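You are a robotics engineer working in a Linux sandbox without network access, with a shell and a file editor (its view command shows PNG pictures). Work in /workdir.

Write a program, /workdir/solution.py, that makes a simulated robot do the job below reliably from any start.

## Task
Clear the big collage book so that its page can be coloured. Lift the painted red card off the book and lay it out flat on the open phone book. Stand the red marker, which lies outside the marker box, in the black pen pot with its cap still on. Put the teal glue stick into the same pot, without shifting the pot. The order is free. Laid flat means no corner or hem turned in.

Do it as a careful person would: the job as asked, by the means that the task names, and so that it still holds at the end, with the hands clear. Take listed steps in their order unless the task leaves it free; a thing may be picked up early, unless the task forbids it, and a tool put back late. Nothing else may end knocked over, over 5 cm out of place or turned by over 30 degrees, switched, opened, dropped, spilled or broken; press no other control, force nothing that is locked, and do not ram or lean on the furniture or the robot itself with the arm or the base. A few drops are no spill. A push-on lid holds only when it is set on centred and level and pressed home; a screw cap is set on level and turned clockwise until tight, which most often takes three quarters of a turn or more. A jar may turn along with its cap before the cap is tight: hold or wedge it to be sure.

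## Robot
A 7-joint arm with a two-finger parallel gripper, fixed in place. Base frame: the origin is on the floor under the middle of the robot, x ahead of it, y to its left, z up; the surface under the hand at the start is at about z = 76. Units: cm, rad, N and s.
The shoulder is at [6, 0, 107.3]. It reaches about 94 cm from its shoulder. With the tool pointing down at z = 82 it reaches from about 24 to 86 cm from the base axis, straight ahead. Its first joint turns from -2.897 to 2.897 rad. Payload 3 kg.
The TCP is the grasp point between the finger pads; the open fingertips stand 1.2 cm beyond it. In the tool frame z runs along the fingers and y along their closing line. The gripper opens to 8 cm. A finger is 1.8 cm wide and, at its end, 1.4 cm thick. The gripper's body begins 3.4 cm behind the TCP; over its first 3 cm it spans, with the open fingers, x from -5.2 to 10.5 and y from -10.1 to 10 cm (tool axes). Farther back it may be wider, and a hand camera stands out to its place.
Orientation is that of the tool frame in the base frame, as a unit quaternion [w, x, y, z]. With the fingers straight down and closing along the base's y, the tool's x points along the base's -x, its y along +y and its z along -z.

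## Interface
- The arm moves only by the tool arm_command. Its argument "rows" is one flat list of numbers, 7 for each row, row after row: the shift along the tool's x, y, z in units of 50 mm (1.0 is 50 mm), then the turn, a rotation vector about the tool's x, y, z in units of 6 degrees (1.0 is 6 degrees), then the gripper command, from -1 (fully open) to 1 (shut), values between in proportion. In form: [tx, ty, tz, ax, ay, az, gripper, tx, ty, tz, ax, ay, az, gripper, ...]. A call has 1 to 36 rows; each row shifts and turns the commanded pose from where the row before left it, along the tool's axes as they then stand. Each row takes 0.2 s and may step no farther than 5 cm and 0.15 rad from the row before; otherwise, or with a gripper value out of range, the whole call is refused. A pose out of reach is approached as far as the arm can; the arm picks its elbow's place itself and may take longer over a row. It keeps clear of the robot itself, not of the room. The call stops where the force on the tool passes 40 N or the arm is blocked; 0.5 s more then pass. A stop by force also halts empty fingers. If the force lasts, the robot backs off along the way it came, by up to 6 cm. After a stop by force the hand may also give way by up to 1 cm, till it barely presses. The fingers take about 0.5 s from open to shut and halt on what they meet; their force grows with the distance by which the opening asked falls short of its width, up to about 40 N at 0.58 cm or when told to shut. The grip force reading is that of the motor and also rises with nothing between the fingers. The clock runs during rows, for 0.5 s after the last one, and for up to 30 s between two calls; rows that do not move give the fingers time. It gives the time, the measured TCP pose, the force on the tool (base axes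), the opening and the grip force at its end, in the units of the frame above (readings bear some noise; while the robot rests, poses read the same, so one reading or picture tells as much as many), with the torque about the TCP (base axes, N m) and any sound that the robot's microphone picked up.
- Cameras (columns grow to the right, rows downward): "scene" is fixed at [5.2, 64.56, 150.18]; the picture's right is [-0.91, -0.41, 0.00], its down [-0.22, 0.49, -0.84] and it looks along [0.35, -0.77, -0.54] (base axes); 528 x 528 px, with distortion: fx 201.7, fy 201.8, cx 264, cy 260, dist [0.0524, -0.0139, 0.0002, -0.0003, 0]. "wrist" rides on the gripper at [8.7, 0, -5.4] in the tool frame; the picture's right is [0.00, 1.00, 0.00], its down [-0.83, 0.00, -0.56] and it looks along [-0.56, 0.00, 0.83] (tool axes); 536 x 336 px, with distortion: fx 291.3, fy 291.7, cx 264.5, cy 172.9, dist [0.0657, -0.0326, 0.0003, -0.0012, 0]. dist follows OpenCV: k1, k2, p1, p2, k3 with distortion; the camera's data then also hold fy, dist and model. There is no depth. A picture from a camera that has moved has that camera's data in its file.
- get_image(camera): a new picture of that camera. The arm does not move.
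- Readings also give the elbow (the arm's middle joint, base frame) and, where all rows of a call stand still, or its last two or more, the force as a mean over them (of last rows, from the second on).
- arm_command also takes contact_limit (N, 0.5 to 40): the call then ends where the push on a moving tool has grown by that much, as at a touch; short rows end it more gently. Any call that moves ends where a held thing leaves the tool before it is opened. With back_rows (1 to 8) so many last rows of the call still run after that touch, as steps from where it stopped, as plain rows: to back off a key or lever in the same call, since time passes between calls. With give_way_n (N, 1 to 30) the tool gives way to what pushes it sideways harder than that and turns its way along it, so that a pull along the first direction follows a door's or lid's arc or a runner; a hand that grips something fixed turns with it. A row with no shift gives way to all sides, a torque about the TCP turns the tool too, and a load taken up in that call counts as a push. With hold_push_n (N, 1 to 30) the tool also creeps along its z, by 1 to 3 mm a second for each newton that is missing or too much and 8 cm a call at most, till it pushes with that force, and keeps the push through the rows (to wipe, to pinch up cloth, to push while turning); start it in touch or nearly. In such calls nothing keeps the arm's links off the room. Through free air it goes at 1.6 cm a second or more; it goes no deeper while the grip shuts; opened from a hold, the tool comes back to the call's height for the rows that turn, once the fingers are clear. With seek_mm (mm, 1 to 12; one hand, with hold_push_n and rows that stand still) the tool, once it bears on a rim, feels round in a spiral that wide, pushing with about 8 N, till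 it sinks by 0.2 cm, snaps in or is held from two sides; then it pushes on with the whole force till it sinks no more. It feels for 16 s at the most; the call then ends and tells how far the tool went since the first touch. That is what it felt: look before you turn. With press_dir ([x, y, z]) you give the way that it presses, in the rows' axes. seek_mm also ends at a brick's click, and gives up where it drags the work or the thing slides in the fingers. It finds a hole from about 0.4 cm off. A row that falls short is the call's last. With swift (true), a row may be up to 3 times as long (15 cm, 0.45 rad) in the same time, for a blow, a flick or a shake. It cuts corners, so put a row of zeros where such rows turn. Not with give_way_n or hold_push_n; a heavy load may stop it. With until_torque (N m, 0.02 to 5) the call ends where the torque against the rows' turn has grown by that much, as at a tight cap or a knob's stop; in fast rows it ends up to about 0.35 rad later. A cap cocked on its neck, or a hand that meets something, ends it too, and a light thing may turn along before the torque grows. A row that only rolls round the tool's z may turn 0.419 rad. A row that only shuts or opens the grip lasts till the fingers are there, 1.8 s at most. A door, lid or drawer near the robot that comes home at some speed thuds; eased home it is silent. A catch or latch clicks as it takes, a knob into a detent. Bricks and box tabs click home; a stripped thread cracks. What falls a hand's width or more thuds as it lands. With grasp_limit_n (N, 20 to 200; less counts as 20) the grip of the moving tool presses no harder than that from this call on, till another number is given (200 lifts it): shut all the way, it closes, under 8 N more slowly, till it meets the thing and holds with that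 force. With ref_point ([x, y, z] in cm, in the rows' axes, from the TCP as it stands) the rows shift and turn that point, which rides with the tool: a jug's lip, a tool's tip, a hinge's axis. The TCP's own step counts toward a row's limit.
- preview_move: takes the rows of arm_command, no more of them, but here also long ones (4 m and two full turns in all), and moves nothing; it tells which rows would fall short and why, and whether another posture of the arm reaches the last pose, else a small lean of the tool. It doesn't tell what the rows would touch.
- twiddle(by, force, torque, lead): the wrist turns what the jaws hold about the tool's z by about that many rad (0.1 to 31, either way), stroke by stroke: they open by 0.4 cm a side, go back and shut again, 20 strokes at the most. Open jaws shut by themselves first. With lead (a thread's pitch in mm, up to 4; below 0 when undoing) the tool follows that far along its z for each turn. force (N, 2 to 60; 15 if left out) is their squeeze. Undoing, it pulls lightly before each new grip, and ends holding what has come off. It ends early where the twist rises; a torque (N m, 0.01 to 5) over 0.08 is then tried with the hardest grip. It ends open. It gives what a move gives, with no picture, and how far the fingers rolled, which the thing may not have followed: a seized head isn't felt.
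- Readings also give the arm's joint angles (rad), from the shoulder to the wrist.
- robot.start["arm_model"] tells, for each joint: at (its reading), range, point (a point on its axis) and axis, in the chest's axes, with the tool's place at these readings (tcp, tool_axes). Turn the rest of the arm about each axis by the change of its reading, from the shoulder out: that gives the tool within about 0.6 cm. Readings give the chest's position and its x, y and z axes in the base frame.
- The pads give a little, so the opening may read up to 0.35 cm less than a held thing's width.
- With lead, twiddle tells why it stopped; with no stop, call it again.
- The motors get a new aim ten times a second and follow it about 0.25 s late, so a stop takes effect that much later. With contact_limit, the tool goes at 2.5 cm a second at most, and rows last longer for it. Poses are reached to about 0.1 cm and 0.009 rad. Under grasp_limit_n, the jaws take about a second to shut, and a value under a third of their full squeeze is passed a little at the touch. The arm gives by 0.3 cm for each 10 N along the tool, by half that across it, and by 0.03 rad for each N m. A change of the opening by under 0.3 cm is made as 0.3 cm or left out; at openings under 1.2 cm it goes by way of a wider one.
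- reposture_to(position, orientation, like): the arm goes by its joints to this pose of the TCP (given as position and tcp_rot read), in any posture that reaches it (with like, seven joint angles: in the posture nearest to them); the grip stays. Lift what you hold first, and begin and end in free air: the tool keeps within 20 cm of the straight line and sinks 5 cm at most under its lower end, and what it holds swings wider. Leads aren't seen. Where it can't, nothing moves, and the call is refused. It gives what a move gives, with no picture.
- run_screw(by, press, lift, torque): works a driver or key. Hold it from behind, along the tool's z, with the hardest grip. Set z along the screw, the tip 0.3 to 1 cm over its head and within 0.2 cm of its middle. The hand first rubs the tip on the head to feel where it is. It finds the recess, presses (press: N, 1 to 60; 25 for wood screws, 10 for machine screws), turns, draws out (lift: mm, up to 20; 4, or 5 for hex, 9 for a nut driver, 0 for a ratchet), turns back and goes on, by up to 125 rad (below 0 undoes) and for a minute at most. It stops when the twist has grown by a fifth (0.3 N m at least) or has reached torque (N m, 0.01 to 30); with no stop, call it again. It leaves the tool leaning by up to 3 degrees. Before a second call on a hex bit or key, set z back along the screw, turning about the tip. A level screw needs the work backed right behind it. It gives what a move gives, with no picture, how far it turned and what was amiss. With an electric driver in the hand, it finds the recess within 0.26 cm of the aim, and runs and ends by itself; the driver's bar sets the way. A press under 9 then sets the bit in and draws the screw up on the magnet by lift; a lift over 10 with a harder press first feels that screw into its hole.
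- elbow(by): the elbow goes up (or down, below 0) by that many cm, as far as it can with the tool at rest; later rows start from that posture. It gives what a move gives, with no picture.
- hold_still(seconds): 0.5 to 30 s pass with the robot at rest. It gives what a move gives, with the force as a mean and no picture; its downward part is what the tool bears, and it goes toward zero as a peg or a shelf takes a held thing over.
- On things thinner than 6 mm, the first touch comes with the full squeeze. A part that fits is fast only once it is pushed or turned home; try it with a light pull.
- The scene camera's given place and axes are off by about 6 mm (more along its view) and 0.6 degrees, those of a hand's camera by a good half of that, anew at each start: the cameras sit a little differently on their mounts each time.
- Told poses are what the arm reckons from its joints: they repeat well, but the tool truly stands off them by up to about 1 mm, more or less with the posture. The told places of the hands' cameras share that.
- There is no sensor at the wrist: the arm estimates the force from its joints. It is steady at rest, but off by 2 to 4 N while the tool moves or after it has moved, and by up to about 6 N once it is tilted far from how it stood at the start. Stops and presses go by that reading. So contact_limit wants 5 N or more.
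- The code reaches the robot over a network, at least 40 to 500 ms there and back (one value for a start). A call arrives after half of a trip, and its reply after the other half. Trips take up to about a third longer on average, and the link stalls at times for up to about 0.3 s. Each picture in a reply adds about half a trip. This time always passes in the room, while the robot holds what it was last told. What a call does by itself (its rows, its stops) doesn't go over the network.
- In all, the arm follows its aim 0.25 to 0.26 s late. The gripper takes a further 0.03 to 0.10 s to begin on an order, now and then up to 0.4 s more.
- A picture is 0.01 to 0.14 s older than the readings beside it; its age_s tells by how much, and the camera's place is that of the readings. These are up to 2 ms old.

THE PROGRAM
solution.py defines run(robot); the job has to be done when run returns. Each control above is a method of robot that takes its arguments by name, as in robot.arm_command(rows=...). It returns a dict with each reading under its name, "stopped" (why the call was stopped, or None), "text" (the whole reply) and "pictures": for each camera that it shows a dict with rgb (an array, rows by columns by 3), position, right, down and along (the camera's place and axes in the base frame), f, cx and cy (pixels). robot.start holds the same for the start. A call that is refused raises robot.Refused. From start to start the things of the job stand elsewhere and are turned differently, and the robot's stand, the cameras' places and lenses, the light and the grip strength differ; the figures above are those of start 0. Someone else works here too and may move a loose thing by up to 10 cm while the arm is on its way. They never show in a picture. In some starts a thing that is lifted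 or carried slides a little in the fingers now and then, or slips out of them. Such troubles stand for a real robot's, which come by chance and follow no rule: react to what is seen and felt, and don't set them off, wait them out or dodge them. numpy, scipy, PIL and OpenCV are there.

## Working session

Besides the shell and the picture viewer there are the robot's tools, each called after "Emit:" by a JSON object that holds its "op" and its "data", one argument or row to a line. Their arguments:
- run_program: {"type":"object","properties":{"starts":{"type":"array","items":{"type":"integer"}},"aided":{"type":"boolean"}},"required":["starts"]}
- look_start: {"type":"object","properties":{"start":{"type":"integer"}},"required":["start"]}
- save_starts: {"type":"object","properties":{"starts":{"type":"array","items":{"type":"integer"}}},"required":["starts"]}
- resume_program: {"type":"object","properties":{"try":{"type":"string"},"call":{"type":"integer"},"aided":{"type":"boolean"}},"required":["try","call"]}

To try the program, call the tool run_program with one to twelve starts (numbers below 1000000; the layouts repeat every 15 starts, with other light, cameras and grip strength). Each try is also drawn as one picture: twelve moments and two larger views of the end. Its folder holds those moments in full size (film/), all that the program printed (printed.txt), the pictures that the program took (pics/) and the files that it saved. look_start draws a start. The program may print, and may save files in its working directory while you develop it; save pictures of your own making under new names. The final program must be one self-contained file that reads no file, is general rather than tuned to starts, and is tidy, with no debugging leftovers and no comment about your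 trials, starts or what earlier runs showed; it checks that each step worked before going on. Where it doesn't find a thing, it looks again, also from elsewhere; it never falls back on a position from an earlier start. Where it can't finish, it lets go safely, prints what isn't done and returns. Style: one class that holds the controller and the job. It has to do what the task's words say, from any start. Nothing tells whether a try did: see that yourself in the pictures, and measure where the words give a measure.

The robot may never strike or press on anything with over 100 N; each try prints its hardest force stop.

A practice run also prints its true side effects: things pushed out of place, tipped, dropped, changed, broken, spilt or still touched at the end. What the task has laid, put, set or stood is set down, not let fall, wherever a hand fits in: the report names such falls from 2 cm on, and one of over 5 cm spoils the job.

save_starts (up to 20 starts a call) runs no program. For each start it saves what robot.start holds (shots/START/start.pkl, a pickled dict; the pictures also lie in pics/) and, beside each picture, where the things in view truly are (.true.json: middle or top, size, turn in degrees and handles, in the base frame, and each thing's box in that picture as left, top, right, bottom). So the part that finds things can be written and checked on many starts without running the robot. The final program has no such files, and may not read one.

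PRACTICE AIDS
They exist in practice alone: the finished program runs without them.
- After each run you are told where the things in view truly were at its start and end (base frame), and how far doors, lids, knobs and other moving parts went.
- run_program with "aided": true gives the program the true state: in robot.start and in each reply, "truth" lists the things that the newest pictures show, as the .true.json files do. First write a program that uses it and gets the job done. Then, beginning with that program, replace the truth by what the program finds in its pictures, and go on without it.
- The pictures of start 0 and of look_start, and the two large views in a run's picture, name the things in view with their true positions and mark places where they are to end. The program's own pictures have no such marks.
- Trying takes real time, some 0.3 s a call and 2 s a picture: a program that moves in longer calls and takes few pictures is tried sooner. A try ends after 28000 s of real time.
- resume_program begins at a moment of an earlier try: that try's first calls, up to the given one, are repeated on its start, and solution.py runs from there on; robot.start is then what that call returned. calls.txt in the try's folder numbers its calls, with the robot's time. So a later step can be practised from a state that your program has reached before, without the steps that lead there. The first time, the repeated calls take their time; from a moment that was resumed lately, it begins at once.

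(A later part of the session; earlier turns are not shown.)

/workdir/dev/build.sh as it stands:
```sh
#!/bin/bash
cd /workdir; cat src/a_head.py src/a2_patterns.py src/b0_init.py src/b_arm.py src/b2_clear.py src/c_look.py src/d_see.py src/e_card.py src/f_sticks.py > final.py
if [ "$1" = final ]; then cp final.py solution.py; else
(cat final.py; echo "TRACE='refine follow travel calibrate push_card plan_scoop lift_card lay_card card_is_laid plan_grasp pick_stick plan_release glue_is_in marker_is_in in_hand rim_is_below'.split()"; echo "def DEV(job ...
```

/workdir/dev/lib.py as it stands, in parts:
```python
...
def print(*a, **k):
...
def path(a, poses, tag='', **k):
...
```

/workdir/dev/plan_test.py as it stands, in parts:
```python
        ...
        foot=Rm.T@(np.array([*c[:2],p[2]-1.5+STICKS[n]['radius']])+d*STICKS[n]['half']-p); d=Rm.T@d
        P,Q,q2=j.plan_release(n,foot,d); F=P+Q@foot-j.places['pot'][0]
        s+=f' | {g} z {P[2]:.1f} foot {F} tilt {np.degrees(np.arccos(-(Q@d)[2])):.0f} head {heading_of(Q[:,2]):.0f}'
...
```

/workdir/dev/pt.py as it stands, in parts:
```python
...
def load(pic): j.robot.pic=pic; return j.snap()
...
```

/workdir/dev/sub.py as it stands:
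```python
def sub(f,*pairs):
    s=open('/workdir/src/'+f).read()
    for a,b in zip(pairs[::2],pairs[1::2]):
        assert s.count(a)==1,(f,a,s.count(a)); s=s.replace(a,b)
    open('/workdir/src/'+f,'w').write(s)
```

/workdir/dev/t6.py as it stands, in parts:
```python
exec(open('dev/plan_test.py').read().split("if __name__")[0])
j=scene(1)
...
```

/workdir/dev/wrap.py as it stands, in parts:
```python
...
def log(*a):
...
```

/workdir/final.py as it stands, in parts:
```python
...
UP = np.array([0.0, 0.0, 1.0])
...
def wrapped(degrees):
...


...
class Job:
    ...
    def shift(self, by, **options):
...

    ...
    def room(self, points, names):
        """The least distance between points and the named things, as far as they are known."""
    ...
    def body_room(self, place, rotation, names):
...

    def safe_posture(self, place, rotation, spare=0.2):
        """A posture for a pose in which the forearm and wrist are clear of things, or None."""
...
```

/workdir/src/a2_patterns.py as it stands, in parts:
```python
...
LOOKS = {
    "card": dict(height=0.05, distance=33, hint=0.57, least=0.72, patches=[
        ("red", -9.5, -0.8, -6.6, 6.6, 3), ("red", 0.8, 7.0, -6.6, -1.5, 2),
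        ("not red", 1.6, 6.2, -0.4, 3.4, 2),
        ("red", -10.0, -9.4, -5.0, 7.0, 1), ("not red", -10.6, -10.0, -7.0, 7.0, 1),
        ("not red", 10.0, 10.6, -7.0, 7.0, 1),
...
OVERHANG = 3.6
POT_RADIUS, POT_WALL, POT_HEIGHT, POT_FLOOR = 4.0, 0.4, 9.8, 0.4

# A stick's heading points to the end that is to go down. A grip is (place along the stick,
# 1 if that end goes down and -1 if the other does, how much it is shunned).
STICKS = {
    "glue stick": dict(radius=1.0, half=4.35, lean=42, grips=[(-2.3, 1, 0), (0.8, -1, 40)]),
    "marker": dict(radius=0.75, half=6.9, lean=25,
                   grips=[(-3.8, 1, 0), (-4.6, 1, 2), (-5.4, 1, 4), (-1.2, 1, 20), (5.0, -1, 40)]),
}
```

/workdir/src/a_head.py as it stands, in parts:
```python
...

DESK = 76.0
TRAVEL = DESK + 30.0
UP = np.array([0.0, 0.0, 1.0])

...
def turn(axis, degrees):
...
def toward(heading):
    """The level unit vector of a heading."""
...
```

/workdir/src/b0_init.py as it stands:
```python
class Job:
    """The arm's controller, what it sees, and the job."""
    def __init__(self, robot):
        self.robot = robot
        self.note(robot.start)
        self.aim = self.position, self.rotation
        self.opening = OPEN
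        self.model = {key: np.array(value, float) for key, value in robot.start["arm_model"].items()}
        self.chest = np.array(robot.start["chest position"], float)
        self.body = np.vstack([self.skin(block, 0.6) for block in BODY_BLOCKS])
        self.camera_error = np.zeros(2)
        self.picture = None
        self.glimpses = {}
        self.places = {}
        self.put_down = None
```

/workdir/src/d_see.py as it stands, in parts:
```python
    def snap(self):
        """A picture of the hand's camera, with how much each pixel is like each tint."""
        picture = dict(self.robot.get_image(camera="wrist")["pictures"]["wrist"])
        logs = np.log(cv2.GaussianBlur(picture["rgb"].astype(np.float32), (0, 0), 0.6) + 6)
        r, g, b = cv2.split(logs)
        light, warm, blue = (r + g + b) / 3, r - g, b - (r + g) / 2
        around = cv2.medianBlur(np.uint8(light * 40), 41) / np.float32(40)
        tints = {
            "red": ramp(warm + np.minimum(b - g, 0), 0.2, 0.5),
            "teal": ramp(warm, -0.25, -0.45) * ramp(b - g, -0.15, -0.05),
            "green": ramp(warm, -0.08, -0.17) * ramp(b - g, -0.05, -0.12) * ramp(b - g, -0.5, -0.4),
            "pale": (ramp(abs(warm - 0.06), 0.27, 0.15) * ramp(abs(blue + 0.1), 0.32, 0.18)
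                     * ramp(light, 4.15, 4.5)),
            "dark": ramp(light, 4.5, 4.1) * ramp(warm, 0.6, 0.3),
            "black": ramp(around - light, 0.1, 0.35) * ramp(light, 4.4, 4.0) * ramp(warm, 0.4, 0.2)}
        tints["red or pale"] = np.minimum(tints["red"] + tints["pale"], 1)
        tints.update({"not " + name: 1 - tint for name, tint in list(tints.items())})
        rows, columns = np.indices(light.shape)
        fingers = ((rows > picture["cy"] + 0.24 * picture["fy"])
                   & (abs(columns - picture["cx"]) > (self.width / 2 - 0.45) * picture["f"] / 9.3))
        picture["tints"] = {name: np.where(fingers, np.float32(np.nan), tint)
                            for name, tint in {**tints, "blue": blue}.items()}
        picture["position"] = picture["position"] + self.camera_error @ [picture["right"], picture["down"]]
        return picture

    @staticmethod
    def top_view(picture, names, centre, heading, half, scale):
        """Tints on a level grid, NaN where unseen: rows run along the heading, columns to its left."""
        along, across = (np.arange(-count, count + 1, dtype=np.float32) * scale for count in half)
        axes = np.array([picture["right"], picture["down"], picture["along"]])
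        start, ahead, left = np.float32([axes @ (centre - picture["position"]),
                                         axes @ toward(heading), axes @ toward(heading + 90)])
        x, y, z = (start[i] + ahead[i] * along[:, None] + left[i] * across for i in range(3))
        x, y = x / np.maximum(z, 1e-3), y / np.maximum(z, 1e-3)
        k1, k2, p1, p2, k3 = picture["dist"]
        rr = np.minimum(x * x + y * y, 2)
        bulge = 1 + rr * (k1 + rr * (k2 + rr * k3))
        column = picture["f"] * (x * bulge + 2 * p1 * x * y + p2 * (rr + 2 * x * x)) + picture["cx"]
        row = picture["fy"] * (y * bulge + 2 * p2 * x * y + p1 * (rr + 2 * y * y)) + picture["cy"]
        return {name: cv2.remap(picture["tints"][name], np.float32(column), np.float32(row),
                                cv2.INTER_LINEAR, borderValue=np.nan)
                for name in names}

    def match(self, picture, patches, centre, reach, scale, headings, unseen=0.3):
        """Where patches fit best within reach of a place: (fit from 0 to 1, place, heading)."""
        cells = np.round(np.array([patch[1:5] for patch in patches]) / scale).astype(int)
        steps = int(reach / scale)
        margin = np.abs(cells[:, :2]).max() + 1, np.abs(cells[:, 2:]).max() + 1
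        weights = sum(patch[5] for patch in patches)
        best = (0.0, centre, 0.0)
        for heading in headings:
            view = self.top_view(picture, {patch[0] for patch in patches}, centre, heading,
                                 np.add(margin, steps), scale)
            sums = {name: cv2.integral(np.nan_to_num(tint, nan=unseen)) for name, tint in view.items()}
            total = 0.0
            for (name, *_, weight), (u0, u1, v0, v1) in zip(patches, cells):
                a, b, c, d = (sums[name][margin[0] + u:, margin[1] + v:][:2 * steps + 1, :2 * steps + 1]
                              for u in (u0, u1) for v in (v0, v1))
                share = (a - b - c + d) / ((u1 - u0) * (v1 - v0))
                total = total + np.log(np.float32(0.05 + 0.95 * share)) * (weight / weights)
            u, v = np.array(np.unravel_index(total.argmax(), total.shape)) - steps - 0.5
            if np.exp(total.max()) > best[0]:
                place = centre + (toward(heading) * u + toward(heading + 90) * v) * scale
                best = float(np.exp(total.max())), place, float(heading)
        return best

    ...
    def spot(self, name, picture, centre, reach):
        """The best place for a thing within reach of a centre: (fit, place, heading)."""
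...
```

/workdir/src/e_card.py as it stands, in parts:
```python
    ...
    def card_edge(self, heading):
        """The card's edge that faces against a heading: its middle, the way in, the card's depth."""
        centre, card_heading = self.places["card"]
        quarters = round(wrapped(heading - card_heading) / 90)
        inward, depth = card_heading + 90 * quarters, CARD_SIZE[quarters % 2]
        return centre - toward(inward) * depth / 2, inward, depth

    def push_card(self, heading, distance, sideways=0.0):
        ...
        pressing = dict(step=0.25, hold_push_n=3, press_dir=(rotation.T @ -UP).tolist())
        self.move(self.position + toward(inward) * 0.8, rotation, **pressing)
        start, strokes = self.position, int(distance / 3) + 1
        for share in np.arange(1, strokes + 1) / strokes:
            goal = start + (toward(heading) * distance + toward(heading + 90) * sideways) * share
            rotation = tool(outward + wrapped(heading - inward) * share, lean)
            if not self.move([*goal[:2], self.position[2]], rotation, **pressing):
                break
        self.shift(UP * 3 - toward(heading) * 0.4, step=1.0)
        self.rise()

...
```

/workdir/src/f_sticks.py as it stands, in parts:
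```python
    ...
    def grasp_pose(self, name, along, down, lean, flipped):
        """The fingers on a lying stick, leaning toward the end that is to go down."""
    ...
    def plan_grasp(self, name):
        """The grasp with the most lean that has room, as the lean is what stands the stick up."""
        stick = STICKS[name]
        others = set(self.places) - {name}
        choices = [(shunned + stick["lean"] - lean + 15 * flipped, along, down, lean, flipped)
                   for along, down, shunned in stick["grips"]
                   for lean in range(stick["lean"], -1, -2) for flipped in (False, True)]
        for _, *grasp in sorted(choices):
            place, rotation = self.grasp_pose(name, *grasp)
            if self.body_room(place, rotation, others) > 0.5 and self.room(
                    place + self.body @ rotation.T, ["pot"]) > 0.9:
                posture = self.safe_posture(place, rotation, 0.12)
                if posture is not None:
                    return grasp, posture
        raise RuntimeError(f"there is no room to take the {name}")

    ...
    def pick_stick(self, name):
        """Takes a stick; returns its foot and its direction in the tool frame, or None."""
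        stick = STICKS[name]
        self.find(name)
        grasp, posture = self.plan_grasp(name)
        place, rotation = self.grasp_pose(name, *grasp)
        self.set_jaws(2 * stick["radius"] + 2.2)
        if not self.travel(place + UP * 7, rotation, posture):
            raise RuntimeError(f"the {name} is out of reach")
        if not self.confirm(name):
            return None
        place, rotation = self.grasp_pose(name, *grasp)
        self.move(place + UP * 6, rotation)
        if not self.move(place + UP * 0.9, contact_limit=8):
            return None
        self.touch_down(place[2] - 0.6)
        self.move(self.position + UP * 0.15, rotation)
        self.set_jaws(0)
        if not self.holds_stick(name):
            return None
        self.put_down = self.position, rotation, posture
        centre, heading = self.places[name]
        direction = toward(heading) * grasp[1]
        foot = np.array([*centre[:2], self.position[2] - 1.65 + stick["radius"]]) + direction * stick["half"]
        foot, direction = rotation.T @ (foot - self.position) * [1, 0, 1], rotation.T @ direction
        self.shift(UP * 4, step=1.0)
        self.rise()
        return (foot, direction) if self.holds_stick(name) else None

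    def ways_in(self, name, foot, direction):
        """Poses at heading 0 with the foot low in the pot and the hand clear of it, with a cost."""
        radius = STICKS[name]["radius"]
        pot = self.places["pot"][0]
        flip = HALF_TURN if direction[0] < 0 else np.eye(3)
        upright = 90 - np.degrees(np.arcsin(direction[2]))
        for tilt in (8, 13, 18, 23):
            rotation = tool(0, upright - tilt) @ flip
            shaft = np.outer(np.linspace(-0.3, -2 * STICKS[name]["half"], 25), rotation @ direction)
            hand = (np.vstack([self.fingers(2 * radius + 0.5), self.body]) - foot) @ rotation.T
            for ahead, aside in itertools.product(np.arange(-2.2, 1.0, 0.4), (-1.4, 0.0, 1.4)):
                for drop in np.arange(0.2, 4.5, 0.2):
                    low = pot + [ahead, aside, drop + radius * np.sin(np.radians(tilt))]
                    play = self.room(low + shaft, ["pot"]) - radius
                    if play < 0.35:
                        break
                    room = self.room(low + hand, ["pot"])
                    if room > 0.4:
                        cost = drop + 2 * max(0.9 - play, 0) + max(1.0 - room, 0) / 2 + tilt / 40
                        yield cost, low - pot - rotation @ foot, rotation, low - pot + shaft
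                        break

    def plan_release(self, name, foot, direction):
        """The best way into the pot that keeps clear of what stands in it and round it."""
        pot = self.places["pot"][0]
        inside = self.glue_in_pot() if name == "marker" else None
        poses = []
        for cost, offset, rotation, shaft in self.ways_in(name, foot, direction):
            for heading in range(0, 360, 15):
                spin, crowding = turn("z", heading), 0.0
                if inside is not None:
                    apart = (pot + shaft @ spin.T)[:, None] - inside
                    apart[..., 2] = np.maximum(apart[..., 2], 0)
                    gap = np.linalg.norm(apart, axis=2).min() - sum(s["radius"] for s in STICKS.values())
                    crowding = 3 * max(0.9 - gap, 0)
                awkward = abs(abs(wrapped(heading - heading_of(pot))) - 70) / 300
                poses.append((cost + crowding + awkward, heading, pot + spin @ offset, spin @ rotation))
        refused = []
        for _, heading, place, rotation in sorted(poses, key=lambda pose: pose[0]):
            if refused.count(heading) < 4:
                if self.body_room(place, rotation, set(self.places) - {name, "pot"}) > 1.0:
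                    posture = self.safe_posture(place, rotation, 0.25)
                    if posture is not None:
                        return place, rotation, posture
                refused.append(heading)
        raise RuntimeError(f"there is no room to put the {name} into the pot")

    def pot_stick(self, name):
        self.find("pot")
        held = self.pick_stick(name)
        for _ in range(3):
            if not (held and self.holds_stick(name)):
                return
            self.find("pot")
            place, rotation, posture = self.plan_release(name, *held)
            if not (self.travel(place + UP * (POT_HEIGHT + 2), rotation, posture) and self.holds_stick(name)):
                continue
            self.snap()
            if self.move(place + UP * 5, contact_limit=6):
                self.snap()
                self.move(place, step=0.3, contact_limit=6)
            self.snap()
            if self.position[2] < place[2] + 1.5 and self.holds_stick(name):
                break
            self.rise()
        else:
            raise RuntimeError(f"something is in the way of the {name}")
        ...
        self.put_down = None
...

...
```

View /workdir/dev/m.png

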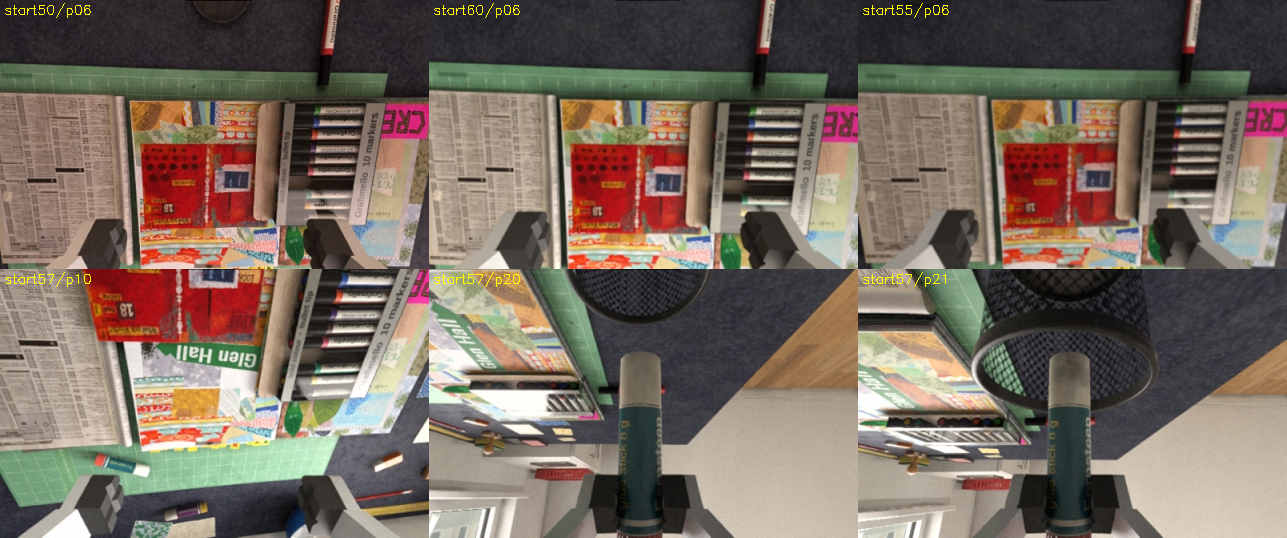

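```bash
cd /workdir; grep -h "plan_release (marker" runs/022_start*/log.txt | sed 's/.*->//' ; cat > dev/t7.py <<'E'
import sys,glob,pickle,numpy as np,cv2
np.set_printoptions(precision=2,suppress=True,linewidth=170)
for d in sorted(glob.glob('runs/02[012]_*')):
    out=[]
    for f in ('p00','p01','p02'):
        a=pickle.load(open(f'{d}/{f}.pkl','rb'))[0]['rgb']; L=np.log(cv2.GaussianBlur(a.astype(np.float32),(0,0),2)+6); r,g,b=cv2.split(L)
        ch=np.dstack([r-g,b-g,(r+g+b)/3])
        desk=(b-g>0.08)&(g<4.3)&(abs(r-g)<.2); mat=(r-g<-.05)&(b-g<-.05)&(b-g>-.4)&(g>4.2)
        fin=np.r_[ch[305:325,85:105].reshape(-1,3),ch[305:325,425:445].reshape(-1,3)]
        out.append(np.r_[np.median(ch[desk],0),np.median(ch[mat],0),np.median(fin,0)])
    print(d[5:],out[0],out[1][[0,1,2,6,7]])
E
python3 dev/t7.py
```

```text
 ([36.09 41.56 87.8 ] M [ 0.86  0.8   0.15  1.43 -0.14  1.91 -3.14]) 
 ([34.17 18.96 87.6 ] M [ 0.7   0.41  0.24  2.28 -0.65  1.67 -3.34]) 
 ([36.55 46.32 87.56] M [ 1.37  0.33 -0.24  2.43 -2.4   0.89 -3.36]) 
 ([39.98 18.72 87.63] M [ 0.5   0.55  0.29  2.03 -0.59  1.8  -3.33]) 
 ([39.6  25.8  87.55] M [ 0.26  0.18  0.02  2.68  1.75  1.17 -2.85]) 
 ([34.46 19.78 87.67] M [ 0.55  0.52  0.23  2.07 -0.33  1.81 -3.21]) 
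 ([44.84 17.76 87.52] M [ 0.8   0.13 -0.06  2.76 -2.05  1.11 -3.37]) 
 ([44.89 17.81 87.52] M [ 0.8   0.14 -0.06  2.76 -2.05  1.11 -3.37]) 
 ([44.79 17.81 87.52] M [ 0.8   0.13 -0.06  2.76 -2.05  1.11 -3.37]) 
 ([46.88 17.55 87.59] M [ 0.2   0.75  0.08  1.65  0.25  1.96 -2.91]) 
 ([31.57 19.78 87.51] M [ 0.6   0.48  0.21  2.14 -0.28  1.77 -3.19]) 
 ([38.51 28.76 87.53] M [ 1.1   0.15 -0.06  2.73 -2.01  1.11 -3.39]) 
 ([31.35 13.35 87.69] M [ 0.63  0.34  0.18  2.39 -0.5   1.63 -3.29]) 
 ([35.66 30.93 87.64] M [ 0.72  0.74  0.2   1.67 -0.23  1.99 -3.17]) 
020_start16 [ 0.01  0.13  3.99 -0.26 -0.21  4.91  0.04 -0.03  4.27] [ 0.01  0.14  4.03  0.03 -0.02]
020_start20 [-0.01  0.09  4.11 -0.28 -0.26  5.06  0.01 -0.07  4.8 ] [-0.01  0.1   4.16  0.01 -0.06]
020_start25 [ 0.    0.09  3.84 -0.27 -0.29  4.72  0.03 -0.09  4.25] [ 0.    0.09  3.8   0.02 -0.07]
021_start19 [-0.02  0.15  3.87 -0.29 -0.23  4.7  -0.    0.    4.64] [-0.02  0.15  4.    0.   -0.  ]
021_start24 [-0.04  0.14  3.75 -0.33 -0.24  4.61 -0.01 -0.03  3.71] [-0.04  0.13  3.87 -0.02 -0.01]
021_start26 [ 0.01  0.13  3.78 -0.29 -0.26  4.61  0.03 -0.03  4.55] [ 0.01  0.13  3.89  0.03 -0.03]
021_start27 [ 0.02  0.1   3.89 -0.27 -0.28  4.7   0.04 -0.06  4.76] [ 0.02  0.1   3.93  0.05 -0.07]
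022_start50 [ 0.11  0.11  3.68 -0.17 -0.28  4.64  0.16 -0.12  4.46] [ 0.12  0.1   3.67  0.15 -0.13]
022_start51 [-0.05  0.12  3.91 -0.31 -0.24  4.82 -0.03 -0.04  4.56] [-0.05  0.11  3.86 -0.03 -0.05]
022_start52 [ 0.01  0.13  3.82 -0.27 -0.24  4.77  0.03 -0.03  4.49] [ 0.01  0.12  3.9   0.03 -0.03]
022_start53 [-0.07  0.16  3.83 -0.33 -0.21  4.77 -0.05 -0.01  4.59] [-0.07  0.15  3.86 -0.05 -0.01]
022_start54 [-0.02  0.17  3.9  -0.29 -0.2   4.78  0.03 -0.03  4.56] [-0.01  0.16  3.95  0.04 -0.04]
022_start55 [ 0.04  0.11  3.67 -0.25 -0.27  4.6   0.05 -0.06  4.55] [ 0.04  0.1   3.87  0.05 -0.06]
022_start56 [ 0.04  0.09  4.   -0.23 -0.28  4.95  0.06 -0.1   4.74] [ 0.04  0.09  3.96  0.06 -0.09]
022_start57 [ 0.    0.12  4.12 -0.27 -0.24  4.89  0.02 -0.04  5.13] [ 0.    0.11  4.12  0.02 -0.04]
022_start58 [ 0.01  0.13  3.68 -0.27 -0.24  4.63  0.02 -0.03  4.81] [ 0.02  0.12  3.68  0.03 -0.04]
022_start59 [ 0.01  0.14  3.82 -0.27 -0.24  4.78  0.02 -0.02  4.54] [ 0.01  0.13  3.84  0.02 -0.02]
022_start60 [ 0.01  0.1   3.91 -0.27 -0.27  4.89  0.04 -0.07  4.23] [ 0.01  0.1   3.98  0.04 -0.07]
022_start61 [ 0.01  0.13  3.89 -0.27 -0.24  4.82  0.03 -0.04  4.53] [ 0.    0.13  3.97  0.02 -0.03]
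```

```bash
cd /workdir; cat > dev/t7.py <<'E'
import sys,glob,pickle,numpy as np,cv2
np.set_printoptions(precision=2,suppress=True,linewidth=170)
A=[]
for d in sorted(glob.glob('shots/*/start.pkl')):
    a=pickle.load(open(d,'rb'))['pictures']['wrist']['rgb']; L=np.log(cv2.GaussianBlur(a.astype(np.float32),(0,0),2)+6); r,g,b=cv2.split(L)
    ch=np.dstack([r-g,b-g,(r+g+b)/3])
    fin=np.median(np.r_[ch[305:325,85:105].reshape(-1,3),ch[305:325,425:445].reshape(-1,3)],0)
    desk=(b-g-fin[1]>0.1)&(g<4.6)&(abs(r-g-fin[0])<.1)
    A.append([*fin,*np.median(ch[desk],0),desk.mean()])
A=np.array(A); print(A.mean(0),A.std(0),A.min(0),A.max(0),sep='\n'); print((A[:,:3]-A[:,3:6]).std(0),np.abs(A[:,:3]-A[:,3:6]-(A[:,:3]-A[:,3:6]).mean(0)).max(0))
E
python3 dev/t7.py; python3 - <<'E'
import pickle,cv2,numpy as np
ims=[pickle.load(open(f'/workdir/shots/{k}/start.pkl','rb'))['pictures']['wrist']['rgb'][:,:,::-1].copy() for k in (0,4,7,31,38,44)]
for a in ims: cv2.rectangle(a,(85,305),(105,325),(0,255,255)); cv2.rectangle(a,(425,305),(445,325),(0,255,255))
cv2.imwrite('/workdir/dev/m.png',cv2.resize(np.vstack([np.hstack(ims[:3]),np.hstack(ims[3:])]),None,fx=.7,fy=.7))
E
```

```text
[ 0.03 -0.06  4.43 -0.02  0.13  3.89  0.5 ]
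[0.04 0.04 0.45 0.03 0.03 0.15 0.08]
[-0.03 -0.12  3.52 -0.08  0.07  3.62  0.31]
[0.13 0.01 5.06 0.06 0.18 4.2  0.63]
[0.02 0.03 0.42] [0.05 0.04 0.82]
```

View /workdir/dev/m.png

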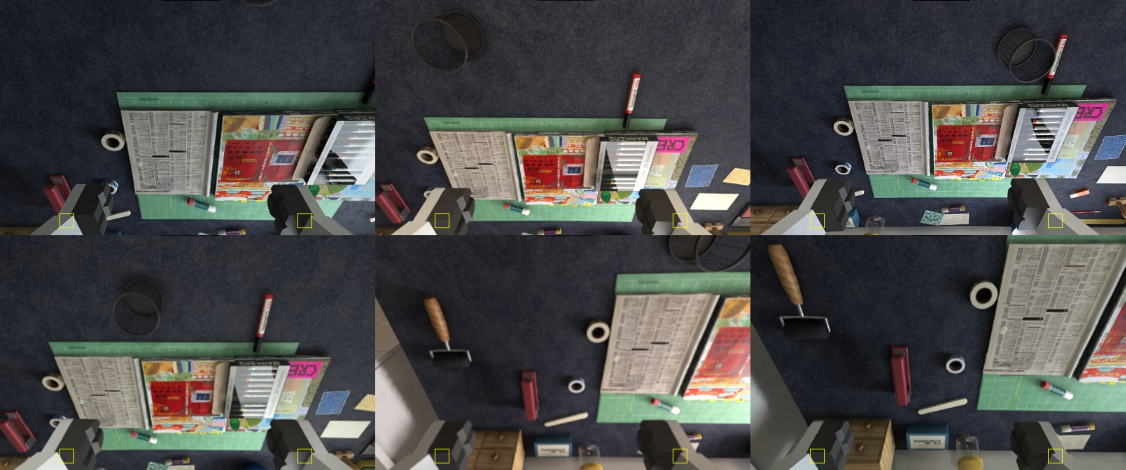

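```bash
cd /workdir; python3 - <<'E'
exec(open('dev/sub.py').read())
sub('a_head.py',"DESK = 76.0\n","DESK = 76.0\nDESK_COLOUR = np.array([40.5, 41.0, 47.5])\n")
sub('b0_init.py',"        self.picture = None\n","        self.gains = self.white_balance(robot.start[\"pictures\"][\"wrist\"][\"rgb\"])\n        self.picture = None\n")
sub('d_see.py','''    def snap(self):
''','''    @staticmethod
    def white_balance(rgb):
        """Gains that give the dark desk, which fills much of the first picture, its own colour."""
        pixels = cv2.blur(rgb, (7, 7)).reshape(-1, 3) + 1.0
        hues = pixels / pixels.mean(1, keepdims=True)
        hue = np.median(hues[pixels.mean(1) <= np.percentile(pixels.mean(1), 40)], 0)
        unlike = np.linalg.norm(hues - hue, axis=1)
        desk = np.median(pixels[unlike <= np.percentile(unlike, 25)], 0) - 1
        gains = DESK_COLOUR / np.maximum(desk, 1)
        return np.float32(np.clip(gains / gains[1], 0.8, 1.25) * np.clip(gains[1], 0.6, 1.6))

    def snap(self):
''','picture["rgb"].astype(np.float32), (0, 0), 0.6) + 6)','picture["rgb"] * self.gains, (0, 0), 0.6) + 6)',
'''        picture["position"] = picture["position"] +''','''        picture["logs"] = logs
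        picture["position"] = picture["position"] +''')
s=open('src/d_see.py').read()
a=s.index("    @staticmethod\n    def top_view"); b=s.index("    def match(self")
s=s[:a]+'''    @staticmethod
    def pixels(picture, points):
        """The columns and rows at which points show in a picture."""
        axes = np.float32([picture["right"], picture["down"], picture["along"]])
        x, y, z = np.tensordot(axes, np.float32(points - picture["position"]), (1, -1))
        x, y = x / np.maximum(z, 1e-3), y / np.maximum(z, 1e-3)
        k1, k2, p1, p2, k3 = picture["dist"]
        rr = np.minimum(x * x + y * y, 2)
        bulge = 1 + rr * (k1 + rr * (k2 + rr * k3))
        column = picture["f"] * (x * bulge + 2 * p1 * x * y + p2 * (rr + 2 * x * x)) + picture["cx"]
        row = picture["fy"] * (y * bulge + 2 * p2 * x * y + p1 * (rr + 2 * y * y)) + picture["cy"]
        return np.float32(column), np.float32(row)

    def top_view(self, picture, names, centre, heading, half, scale):
        """Tints on a level grid, NaN where unseen: rows run along the heading, columns to its left."""
        along, across = (np.arange(-count, count + 1)[:, None] * scale for count in half)
        grid = (centre + along * toward(heading))[:, None] + across * toward(heading + 90)
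        columns, rows = self.pixels(picture, grid)
        return {name: cv2.remap(picture["tints"][name], columns, rows, cv2.INTER_LINEAR, borderValue=np.nan)
                for name in names}

'''+s[b:]
open('src/d_see.py','w').write(s)
sub('f_sticks.py','''    def ways_in(self''','''    def in_hand(self, name, picture, foot, direction):
        """The held stick's foot and direction as its two outlines in a picture give them."""
        stick = STICKS[name]
        slope = np.linalg.norm(cv2.Sobel(picture["logs"], cv2.CV_32F, 1, 0), axis=2)
        slope = cv2.GaussianBlur(np.tanh(slope), (0, 0), 0.7)
        length, side = foot @ direction, np.array([0.0, 1.0, 0.0])
        sides = (np.arange(-0.5, 0.5, 0.015)[:, None] + [-stick["outline"], stick["outline"]])[..., None] * side
        best = (0.0, foot, direction)
        for pivot in range(-50, 51, 2):
            way = turn("y", pivot) @ direction
            feet = way * length + np.arange(-1.3, 1.5, 0.07)[:, None] * np.cross(way, side)
            shafts = feet[:, None] - np.linspace(0.3, length - 2.2, 30)[:, None] * way
            points = self.position + (shafts[:, None, None] + sides[..., None, :]) @ self.rotation.T
            columns, rows = self.pixels(picture, points.reshape(-1, 30, 3))
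            seen = cv2.remap(slope, columns, rows, cv2.INTER_LINEAR, borderValue=np.nan)
            fits = np.nansum(seen, 1) / np.maximum(np.isfinite(seen).sum(1), 12)
            fits = np.sqrt(fits.reshape(len(feet), -1, 2).prod(2)).max(1)
            if fits.max() > best[0]:
                best = fits.max(), feet[fits.argmax()], way
        return best

    def ways_in(self''')
sub('a2_patterns.py',"radius=1.0, half","radius=1.0, outline=0.98, half","radius=0.75, half=6.9, lean=25","radius=0.75, outline=0.75, half=6.9, lean=35")
E
dev/build.sh
cat > dev/off.py <<'E'
import sys,pickle,time,glob,re,numpy as np
sys.path.insert(0,'/workdir'); from final import *
np.set_printoptions(precision=2,suppress=True,linewidth=170)
class R:
    start=pickle.load(open('/workdir/shots/0/start.pkl','rb'))
    def get_image(camera): return {'pictures':{'wrist':R.pic}}
def job(d):
    j=Job(R); j.gains=j.white_balance(pickle.load(open(d+'/p01.pkl','rb'))[0]['rgb']); return j
def load(j,f):
    R.pic,j.position,j.rotation,j.T,j.width=pickle.load(open(f,'rb')); return j.snap()
E
cat > dev/t8.py <<'E'
exec(open('dev/off.py').read())
for d in sorted(glob.glob('runs/022_*')):
    j=job(d); L=open(d+'/log.txt').read(); s=d[-7:]
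    for name,tn in (('glue stick','teal glue stick'),('marker','red marker')):
        m=re.findall(r'p(\d+) plan_release \('+name+r' \[(.*?)\] \[(.*?)\]',L)
        if not m: continue
        k,f,dr=m[-1]; f=np.array(f.split(),float); dr=np.array(dr.split(),float); dr/=np.linalg.norm(dr)
        for kk in (0,1):
            p=load(j,f'{d}/p{int(k)+kk:02d}.pkl'); t=time.time(); fit,F,D=j.in_hand(name,p,f,dr); t=time.time()-t
            n=np.cross(dr,[0,1,0]); c=j.rotation.T@(j.T[tn]['centre']-j.position); C=F-D*STICKS[name]['half']
            s+=f' | {fit:.2f} foot {(F-f)@n:5.2f} piv {np.degrees(D@n):3.0f} err {(C-c)@n:5.2f}'
    print(s,round(t,1))
E
python3 dev/t8.py
```

```text
start50 | 0.93 foot  0.72 piv   6 err  0.11 | 0.90 foot  1.26 piv   4 err  0.52 | 0.96 foot  1.20 piv   8 err -0.31 | 0.84 foot  0.79 piv   2 err  0.05 0.4
start51 | 0.89 foot -0.27 piv  -8 err  0.30 | 0.88 foot -0.51 piv -10 err  0.26 | 0.98 foot  0.27 piv   2 err  0.35 | 0.86 foot -0.45 piv  -0 err -0.10 0.4
start52 | 0.90 foot -0.34 piv  -8 err  0.08 | 0.90 foot -0.20 piv  -8 err  0.30 | 0.98 foot  0.20 piv   2 err  0.30 | 0.88 foot -0.85 piv  -4 err -0.03 0.4
start53 | 0.91 foot  0.59 piv  -0 err  0.50 | 0.89 foot  0.49 piv   4 err  0.01 | 0.98 foot  0.24 piv  -0 err  0.66 | 0.90 foot  0.47 piv   2 err  0.71 0.4
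start54 | 0.89 foot  1.01 piv   6 err  0.29 | 0.92 foot  0.78 piv   4 err  0.26 | 0.93 foot  0.58 piv   6 err  0.14 | 0.77 foot  3.05 piv  14 err  1.74 0.4
start55 | 0.88 foot  0.11 piv  -6 err  0.57 | 0.86 foot  4.54 piv  37 err  1.68 | 0.96 foot  0.08 piv  -2 err  0.75 | 0.71 foot  3.08 piv  14 err  1.81 0.4
start56 | 0.87 foot -0.35 piv  -2 err -0.18 | 0.86 foot -0.36 piv  -8 err  0.27 0.4
start57 | 0.90 foot  0.45 piv  -0 err  0.46 | 0.90 foot  0.10 piv  -6 err  0.54 | 0.97 foot  0.52 piv  -0 err  0.90 | 0.92 foot  0.20 piv   2 err  0.23 0.4
start58 | 0.90 foot  1.92 piv  10 err  0.95 | 0.89 foot  2.13 piv  12 err  0.99 | 0.96 foot  0.90 piv   2 err  0.98 | 0.74 foot  7.24 piv  38 err  2.96 0.4
start59 | 0.87 foot  5.18 piv  41 err  2.08 | 0.92 foot -0.49 piv  -8 err  0.20 | 0.97 foot  0.41 piv   2 err  0.54 | 0.93 foot  0.71 piv   4 err  0.56 0.4
start60 | 0.88 foot -0.69 piv  -2 err -0.48 | 0.85 foot -0.72 piv  -4 err -0.29 | 0.95 foot -0.04 piv  -0 err  0.07 | 0.82 foot  1.27 piv   4 err  0.89 0.4
start61 | 0.90 foot  0.33 piv  -4 err  0.55 | 0.91 foot  0.02 piv  -6 err  0.45 | 0.97 foot  0.75 piv   2 err  0.79 | 0.86 foot  0.82 piv   2 err  0.89 0.4
```

```bash
cd /workdir; python3 - <<'E'
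exec(open('dev/sub.py').read())
s=open('src/f_sticks.py').read()
a=s.index("    def in_hand"); b=s.index("    def ways_in")
open('dev/in_hand_outline.py','w').write(s[a:b]); open('src/f_sticks.py','w').write(s[:a]+s[b:])
sub('a2_patterns.py'," outline=0.98,",""," outline=0.75,","","(5.0, -1, 40)","(5.0, -1, 55)","(-1.2, 1, 20)","(-1.2, 1, 22)")
sub('f_sticks.py','''        others = set(self.places) - {name}
        choices = [(shunned + stick["lean"] - lean + 15 * flipped, along, down, lean, flipped)
                   for along, down, shunned in stick["grips"]
                   for lean in range(stick["lean"], -1, -2) for flipped in (False, True)]
        for _, *grasp in sorted(choices):
            place, rotation = self.grasp_pose(name, *grasp)
            if self.body_room(place, rotation, others) > 0.5 and self.room(
                    place + self.body @ rotation.T, ["pot"]) > 0.9:
                posture = self.safe_posture(place, rotation, 0.12)
                if posture is not None:
                    return grasp, posture
''','''        choices = []
        for (along, down, shunned), lean, flipped in itertools.product(
                stick["grips"], range(stick["lean"], -1, -2), (False, True)):
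            place, rotation = self.grasp_pose(name, along, down, lean, flipped)
            to_books = self.body_room(place, rotation, set(self.places) - {name, "pot"})
            to_pot = self.room(place + self.body @ rotation.T, ["pot"])
            if to_books > 0.15 and to_pot > 0.4:
                tight = 30 * (max(0.5 - to_books, 0) + max(0.9 - to_pot, 0))
                choices.append((shunned - lean + 15 * flipped + tight, along, down, lean, flipped))
        for _, *grasp in sorted(choices):
            posture = self.safe_posture(*self.grasp_pose(name, *grasp), 0.12)
            if posture is not None:
                return grasp, posture
''',
'''        self.put_down = self.position, rotation, posture
''','''        self.put_down = self.position, rotation, posture
        self.snap()
''',
'''    def plan_release(self, name, foot, direction):
        """The best way into the pot that keeps clear of what stands in it and round it."""
''','''    def plan_release(self, name, foot, direction, tried):
        """The best way into the pot, clear of what stands in it and round it, from a side not tried."""
''','''            for heading in range(0, 360, 15):
                spin,''','''            for heading in headings:
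                spin,''','''        poses = []
        for cost, offset''','''        headings = [way for way in range(0, 360, 15) if all(abs(wrapped(way - old)) > 35 for old in tried)]
        poses = []
        for cost, offset''','''                    if posture is not None:
                        return place, rotation, posture
''','''                    if posture is not None and self.posture(place + UP * HOVER, rotation)[1] > 0.2:
                        tried.append(heading)
                        return place, rotation, posture
''',"self.plan_release(name, *held)","self.plan_release(name, *held, tried)","place + UP * (POT_HEIGHT + 2)","place + UP * HOVER",
"        held = self.pick_stick(name)\n","        held, tried = self.pick_stick(name), []\n")
sub('a2_patterns.py',"POT_RADIUS, POT_WALL, POT_HEIGHT, POT_FLOOR = 4.0, 0.4, 9.8, 0.4\n","POT_RADIUS, POT_WALL, POT_HEIGHT, POT_FLOOR = 4.0, 0.4, 9.8, 0.4\nHOVER = POT_HEIGHT + 2.0\n")
sub('e_card.py','''        self.shift(UP * 3 - toward(heading) * 0.4, step=1.0)
''','''        centre, card_heading = self.places["card"]
        self.places["card"] = centre + (self.position - start) * [1, 1, 0], card_heading
        self.shift(UP * 3 - toward(heading) * 0.4, step=1.0)
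''')
s=open('dev/plan_test.py').read().replace("foot,d);","foot,d,[]);"); open('dev/plan_test.py','w').write(s)
E
dev/build.sh; python3 dev/plan_test.py | cut -c1-150; cat > dev/t9.py <<'E'
exec(open('dev/off.py').read())
for d in sorted(glob.glob('runs/022_*')):
    j=job(d); L=open(d+'/log.txt').read(); s=d[-7:]+str(j.gains)
    for name in LOOKS:
        m=re.findall(r'p(\d+) spot '+name+r' \(([\d.]+) \[(.*?)\]',L)
        if not m: continue
        k,f,c=m[0]; p=load(j,f'{d}/p{int(k):02d}.pkl'); s+=f' {name[:4]} {f}>{j.spot(name,p,np.array(c.split(),float),5)[0]:.2f}'
    print(s)
E
python3 dev/t9.py
```

```text
0 scoop [-0.  0.  0.] | [-2.3, 1, 42, False] z 86.0 foot [ 0.87 -0.5   3.02] tilt 13 head 150 | [-3.8, 1, 11, False] z 87.6 foot [-0.99  1.71  0.5 ] t
1 scoop [4. 0. 0.] | [-2.3, 1, 42, False] z 86.0 foot [ 0.26 -0.97  3.02] tilt 13 head 105 | [-3.8, 1, 11, False] z 87.6 foot [0.99 1.71 0.5 ] tilt 8 
2 scoop [-0.  0.  0.] | [-2.3, 1, 42, False] z 86.0 foot [ 0.5  -0.87  3.02] tilt 13 head 120 | [-3.8, 1, 11, False] z 87.6 foot [0.51 1.91 0.5 ] tilt
3 scoop [-0.  0.  0.] | [-2.3, 1, 42, False] z 86.0 foot [ 0.87 -0.5   3.02] tilt 13 head 150 | [-3.8, 1, 11, False] z 87.6 foot [-0.99  1.71  0.5 ] t
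4 scoop [-0.  0.  0.] | [-2.3, 1, 42, False] z 86.0 foot [ 0.5  -0.87  3.02] tilt 13 head 120 | [-3.8, 1, 11, False] z 87.6 foot [0.51 1.91 0.5 ] tilt
5 scoop [-5.5  0.   1. ] | [-2.3, 1, 42, False] z 86.0 foot [ 0.5  -0.87  3.02] tilt 13 head 120 | [-3.8, 1, 11, False] z 87.6 foot [0.   1.98 0.5 ] t
6 scoop [-0.  0.  0.] | [-2.3, 1, 42, False] z 86.0 foot [ 0.5  -0.87  3.02] tilt 13 head 120 | [-3.8, 1, 11, False] z 87.6 foot [0.   1.98 0.5 ] tilt
7 scoop [-0.  0.  1.] | [-2.3, 1, 42, False] z 86.0 foot [ 0.5  -0.87  3.02] tilt 13 head 120 | [-3.8, 1, 11, False] z 87.6 foot [0.18 1.51 0.5 ] tilt
8 scoop [-0.  0.  0.] | [-2.3, 1, 42, False] z 86.0 foot [ 0.   -1.    3.02] tilt 13 head 90 | [-3.8, 1, 11, False] z 87.6 foot [1.4 1.4 0.5] tilt 8 h
9 scoop [2. 0. 0.] | [-2.3, 1, 42, False] z 86.0 foot [ 0.26 -0.97  3.02] tilt 13 head 105 | [-3.8, 1, 11, False] z 87.6 foot [0.   1.98 0.5 ] tilt 8 
10 scoop [-0.  0.  0.] | [-2.3, 1, 42, False] z 86.0 foot [ 0.5  -0.87  3.02] tilt 13 head 120 | [-3.8, 1, 11, False] z 87.6 foot [0.   1.98 0.5 ] til
11 scoop [-0.  0.  1.] | [-2.3, 1, 42, False] z 86.0 foot [ 0.5  -0.87  3.02] tilt 13 head 120 | [-3.8, 1, 15, False] z 87.6 foot [-1.3   0.56  0.5 ] 
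12 scoop [-0.  0.  0.] | [-2.3, 1, 42, False] z 86.0 foot [ 0.   -1.    3.02] tilt 13 head 90 | [-3.8, 1, 11, False] z 87.6 foot [1.4 1.4 0.5] tilt 8 
13 scoop [-0.  0.  0.] | [-2.3, 1, 42, False] z 86.0 foot [ 0.87 -0.5   3.02] tilt 13 head 150 | [-3.8, 1, 11, False] z 87.6 foot [-0.99  1.71  0.5 ] 
14 scoop [-0.  0.  0.] | [-2.3, 1, 42, False] z 86.0 foot [ 0.26 -0.97  3.02] tilt 13 head 105 | [-3.8, 1, 11, False] z 87.6 foot [0.99 1.71 0.5 ] til
start50[0.99 1.17 1.22] coll 0.69>0.89 glue 0.84>0.85 mark 0.92>0.94 pot 0.85>0.84
start51[1.04 1.   1.01] card 0.87>0.88 coll 0.90>0.90 phon 0.93>0.92 glue 0.84>0.85 mark 0.92>0.93 pot 0.83>0.83
start52[0.99 1.   1.01] card 0.89>0.89 coll 0.90>0.90 phon 0.90>0.92 glue 0.85>0.86 mark 0.91>0.91 pot 0.81>0.81
start53[1.12 1.02 1.01] card 0.86>0.88 coll 0.89>0.89 phon 0.95>0.93 glue 0.87>0.86 mark 0.93>0.93 pot 0.83>0.84
start54[0.99 0.98 0.95] card 0.89>0.89 coll 0.90>0.91 phon 0.95>0.94 glue 0.88>0.86 mark 0.93>0.93 pot 0.82>0.82
start55[0.94 1.   1.01] card 0.87>0.86 coll 0.85>0.88 phon 0.93>0.94 glue 0.82>0.83 mark 0.93>0.93 pot 0.87>0.86
start56[0.81 0.85 0.9 ] card 0.87>0.86 coll 0.88>0.89 phon 0.88>0.90 glue 0.80>0.84 mark 0.91>0.92 pot 0.81>0.81
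start57[0.72 0.73 0.75] card 0.87>0.87 coll 0.89>0.88 phon 0.95>0.95 glue 0.85>0.86 mark 0.94>0.95 pot 0.82>0.84
start58[1.23 1.28 1.28] card 0.81>0.80 coll 0.89>0.90 phon 0.91>0.91 glue 0.89>0.89 mark 0.94>0.94 pot 0.81>0.81
start59[1.07 1.08 1.08] card 0.89>0.87 coll 0.90>0.90 phon 0.90>0.92 glue 0.84>0.86 mark 0.91>0.92 pot 0.83>0.83
start60[0.81 0.84 0.88] card 0.88>0.89 coll 0.83>0.83 phon 0.86>0.89 glue 0.80>0.83 mark 0.89>0.90 pot 0.72>0.71
start61[0.9  0.91 0.91] card 0.87>0.88 coll 0.91>0.91 phon 0.95>0.95 glue 0.87>0.86 mark 0.92>0.92 pot 0.84>0.85
```

```bash
cd /workdir; ls; ls src dev; wc -l src/*; cat dev/build.sh; ls runs | tail -5
```

```text
__pycache__
dev
final.py
pics
runs
shots
solution.py
src
start0
dev:
build.sh
collect.py
e1.py
e10.py
e11.py
e12.py
e13.py
e2.py
e3.py
e4.py
e5.py
e6.py
e7.py
e8.py
e9.py
fo.py
hv.py
in_hand_outline.py
kin.py
lg.sh
lib.py
m.png
mk.sh
mont.py
o1.txt
o2.txt
off.py
plan_test.py
pm.py
pt.py
s.png
show.sh
sm.py
sub.py
t1.py
t2.py
t3.py
t4.py
t5.py
t6.py
t7.py
t8.py
t9.py
tab.py
vis.py
w.png
wrap.py

src:
a2_patterns.py
a_head.py
b0_init.py
b2_clear.py
b_arm.py
c_look.py
d_see.py
e_card.py
f_sticks.py
   65 src/a2_patterns.py
   57 src/a_head.py
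   18 src/b0_init.py
   55 src/b2_clear.py
  116 src/b_arm.py
   21 src/c_look.py
  184 src/d_see.py
  162 src/e_card.py
  225 src/f_sticks.py
  903 total
#!/bin/bash
cd /workdir; cat src/a_head.py src/a2_patterns.py src/b0_init.py src/b_arm.py src/b2_clear.py src/c_look.py src/d_see.py src/e_card.py src/f_sticks.py > final.py
if [ "$1" = final ]; then cp final.py solution.py; else
(cat final.py; echo "TRACE='refine follow travel calibrate push_card plan_scoop lift_card lay_card card_is_laid plan_grasp pick_stick plan_release glue_is_in marker_is_in in_hand rim_is_below'.split()"; echo "def DEV(job): job.work()"; [ -n "$1" ] && cat dev/$1; cat dev/wrap.py) > solution.py; fi; python3 -m py_compile solution.py
022_start57
022_start58
022_start59
022_start60
022_start61
```

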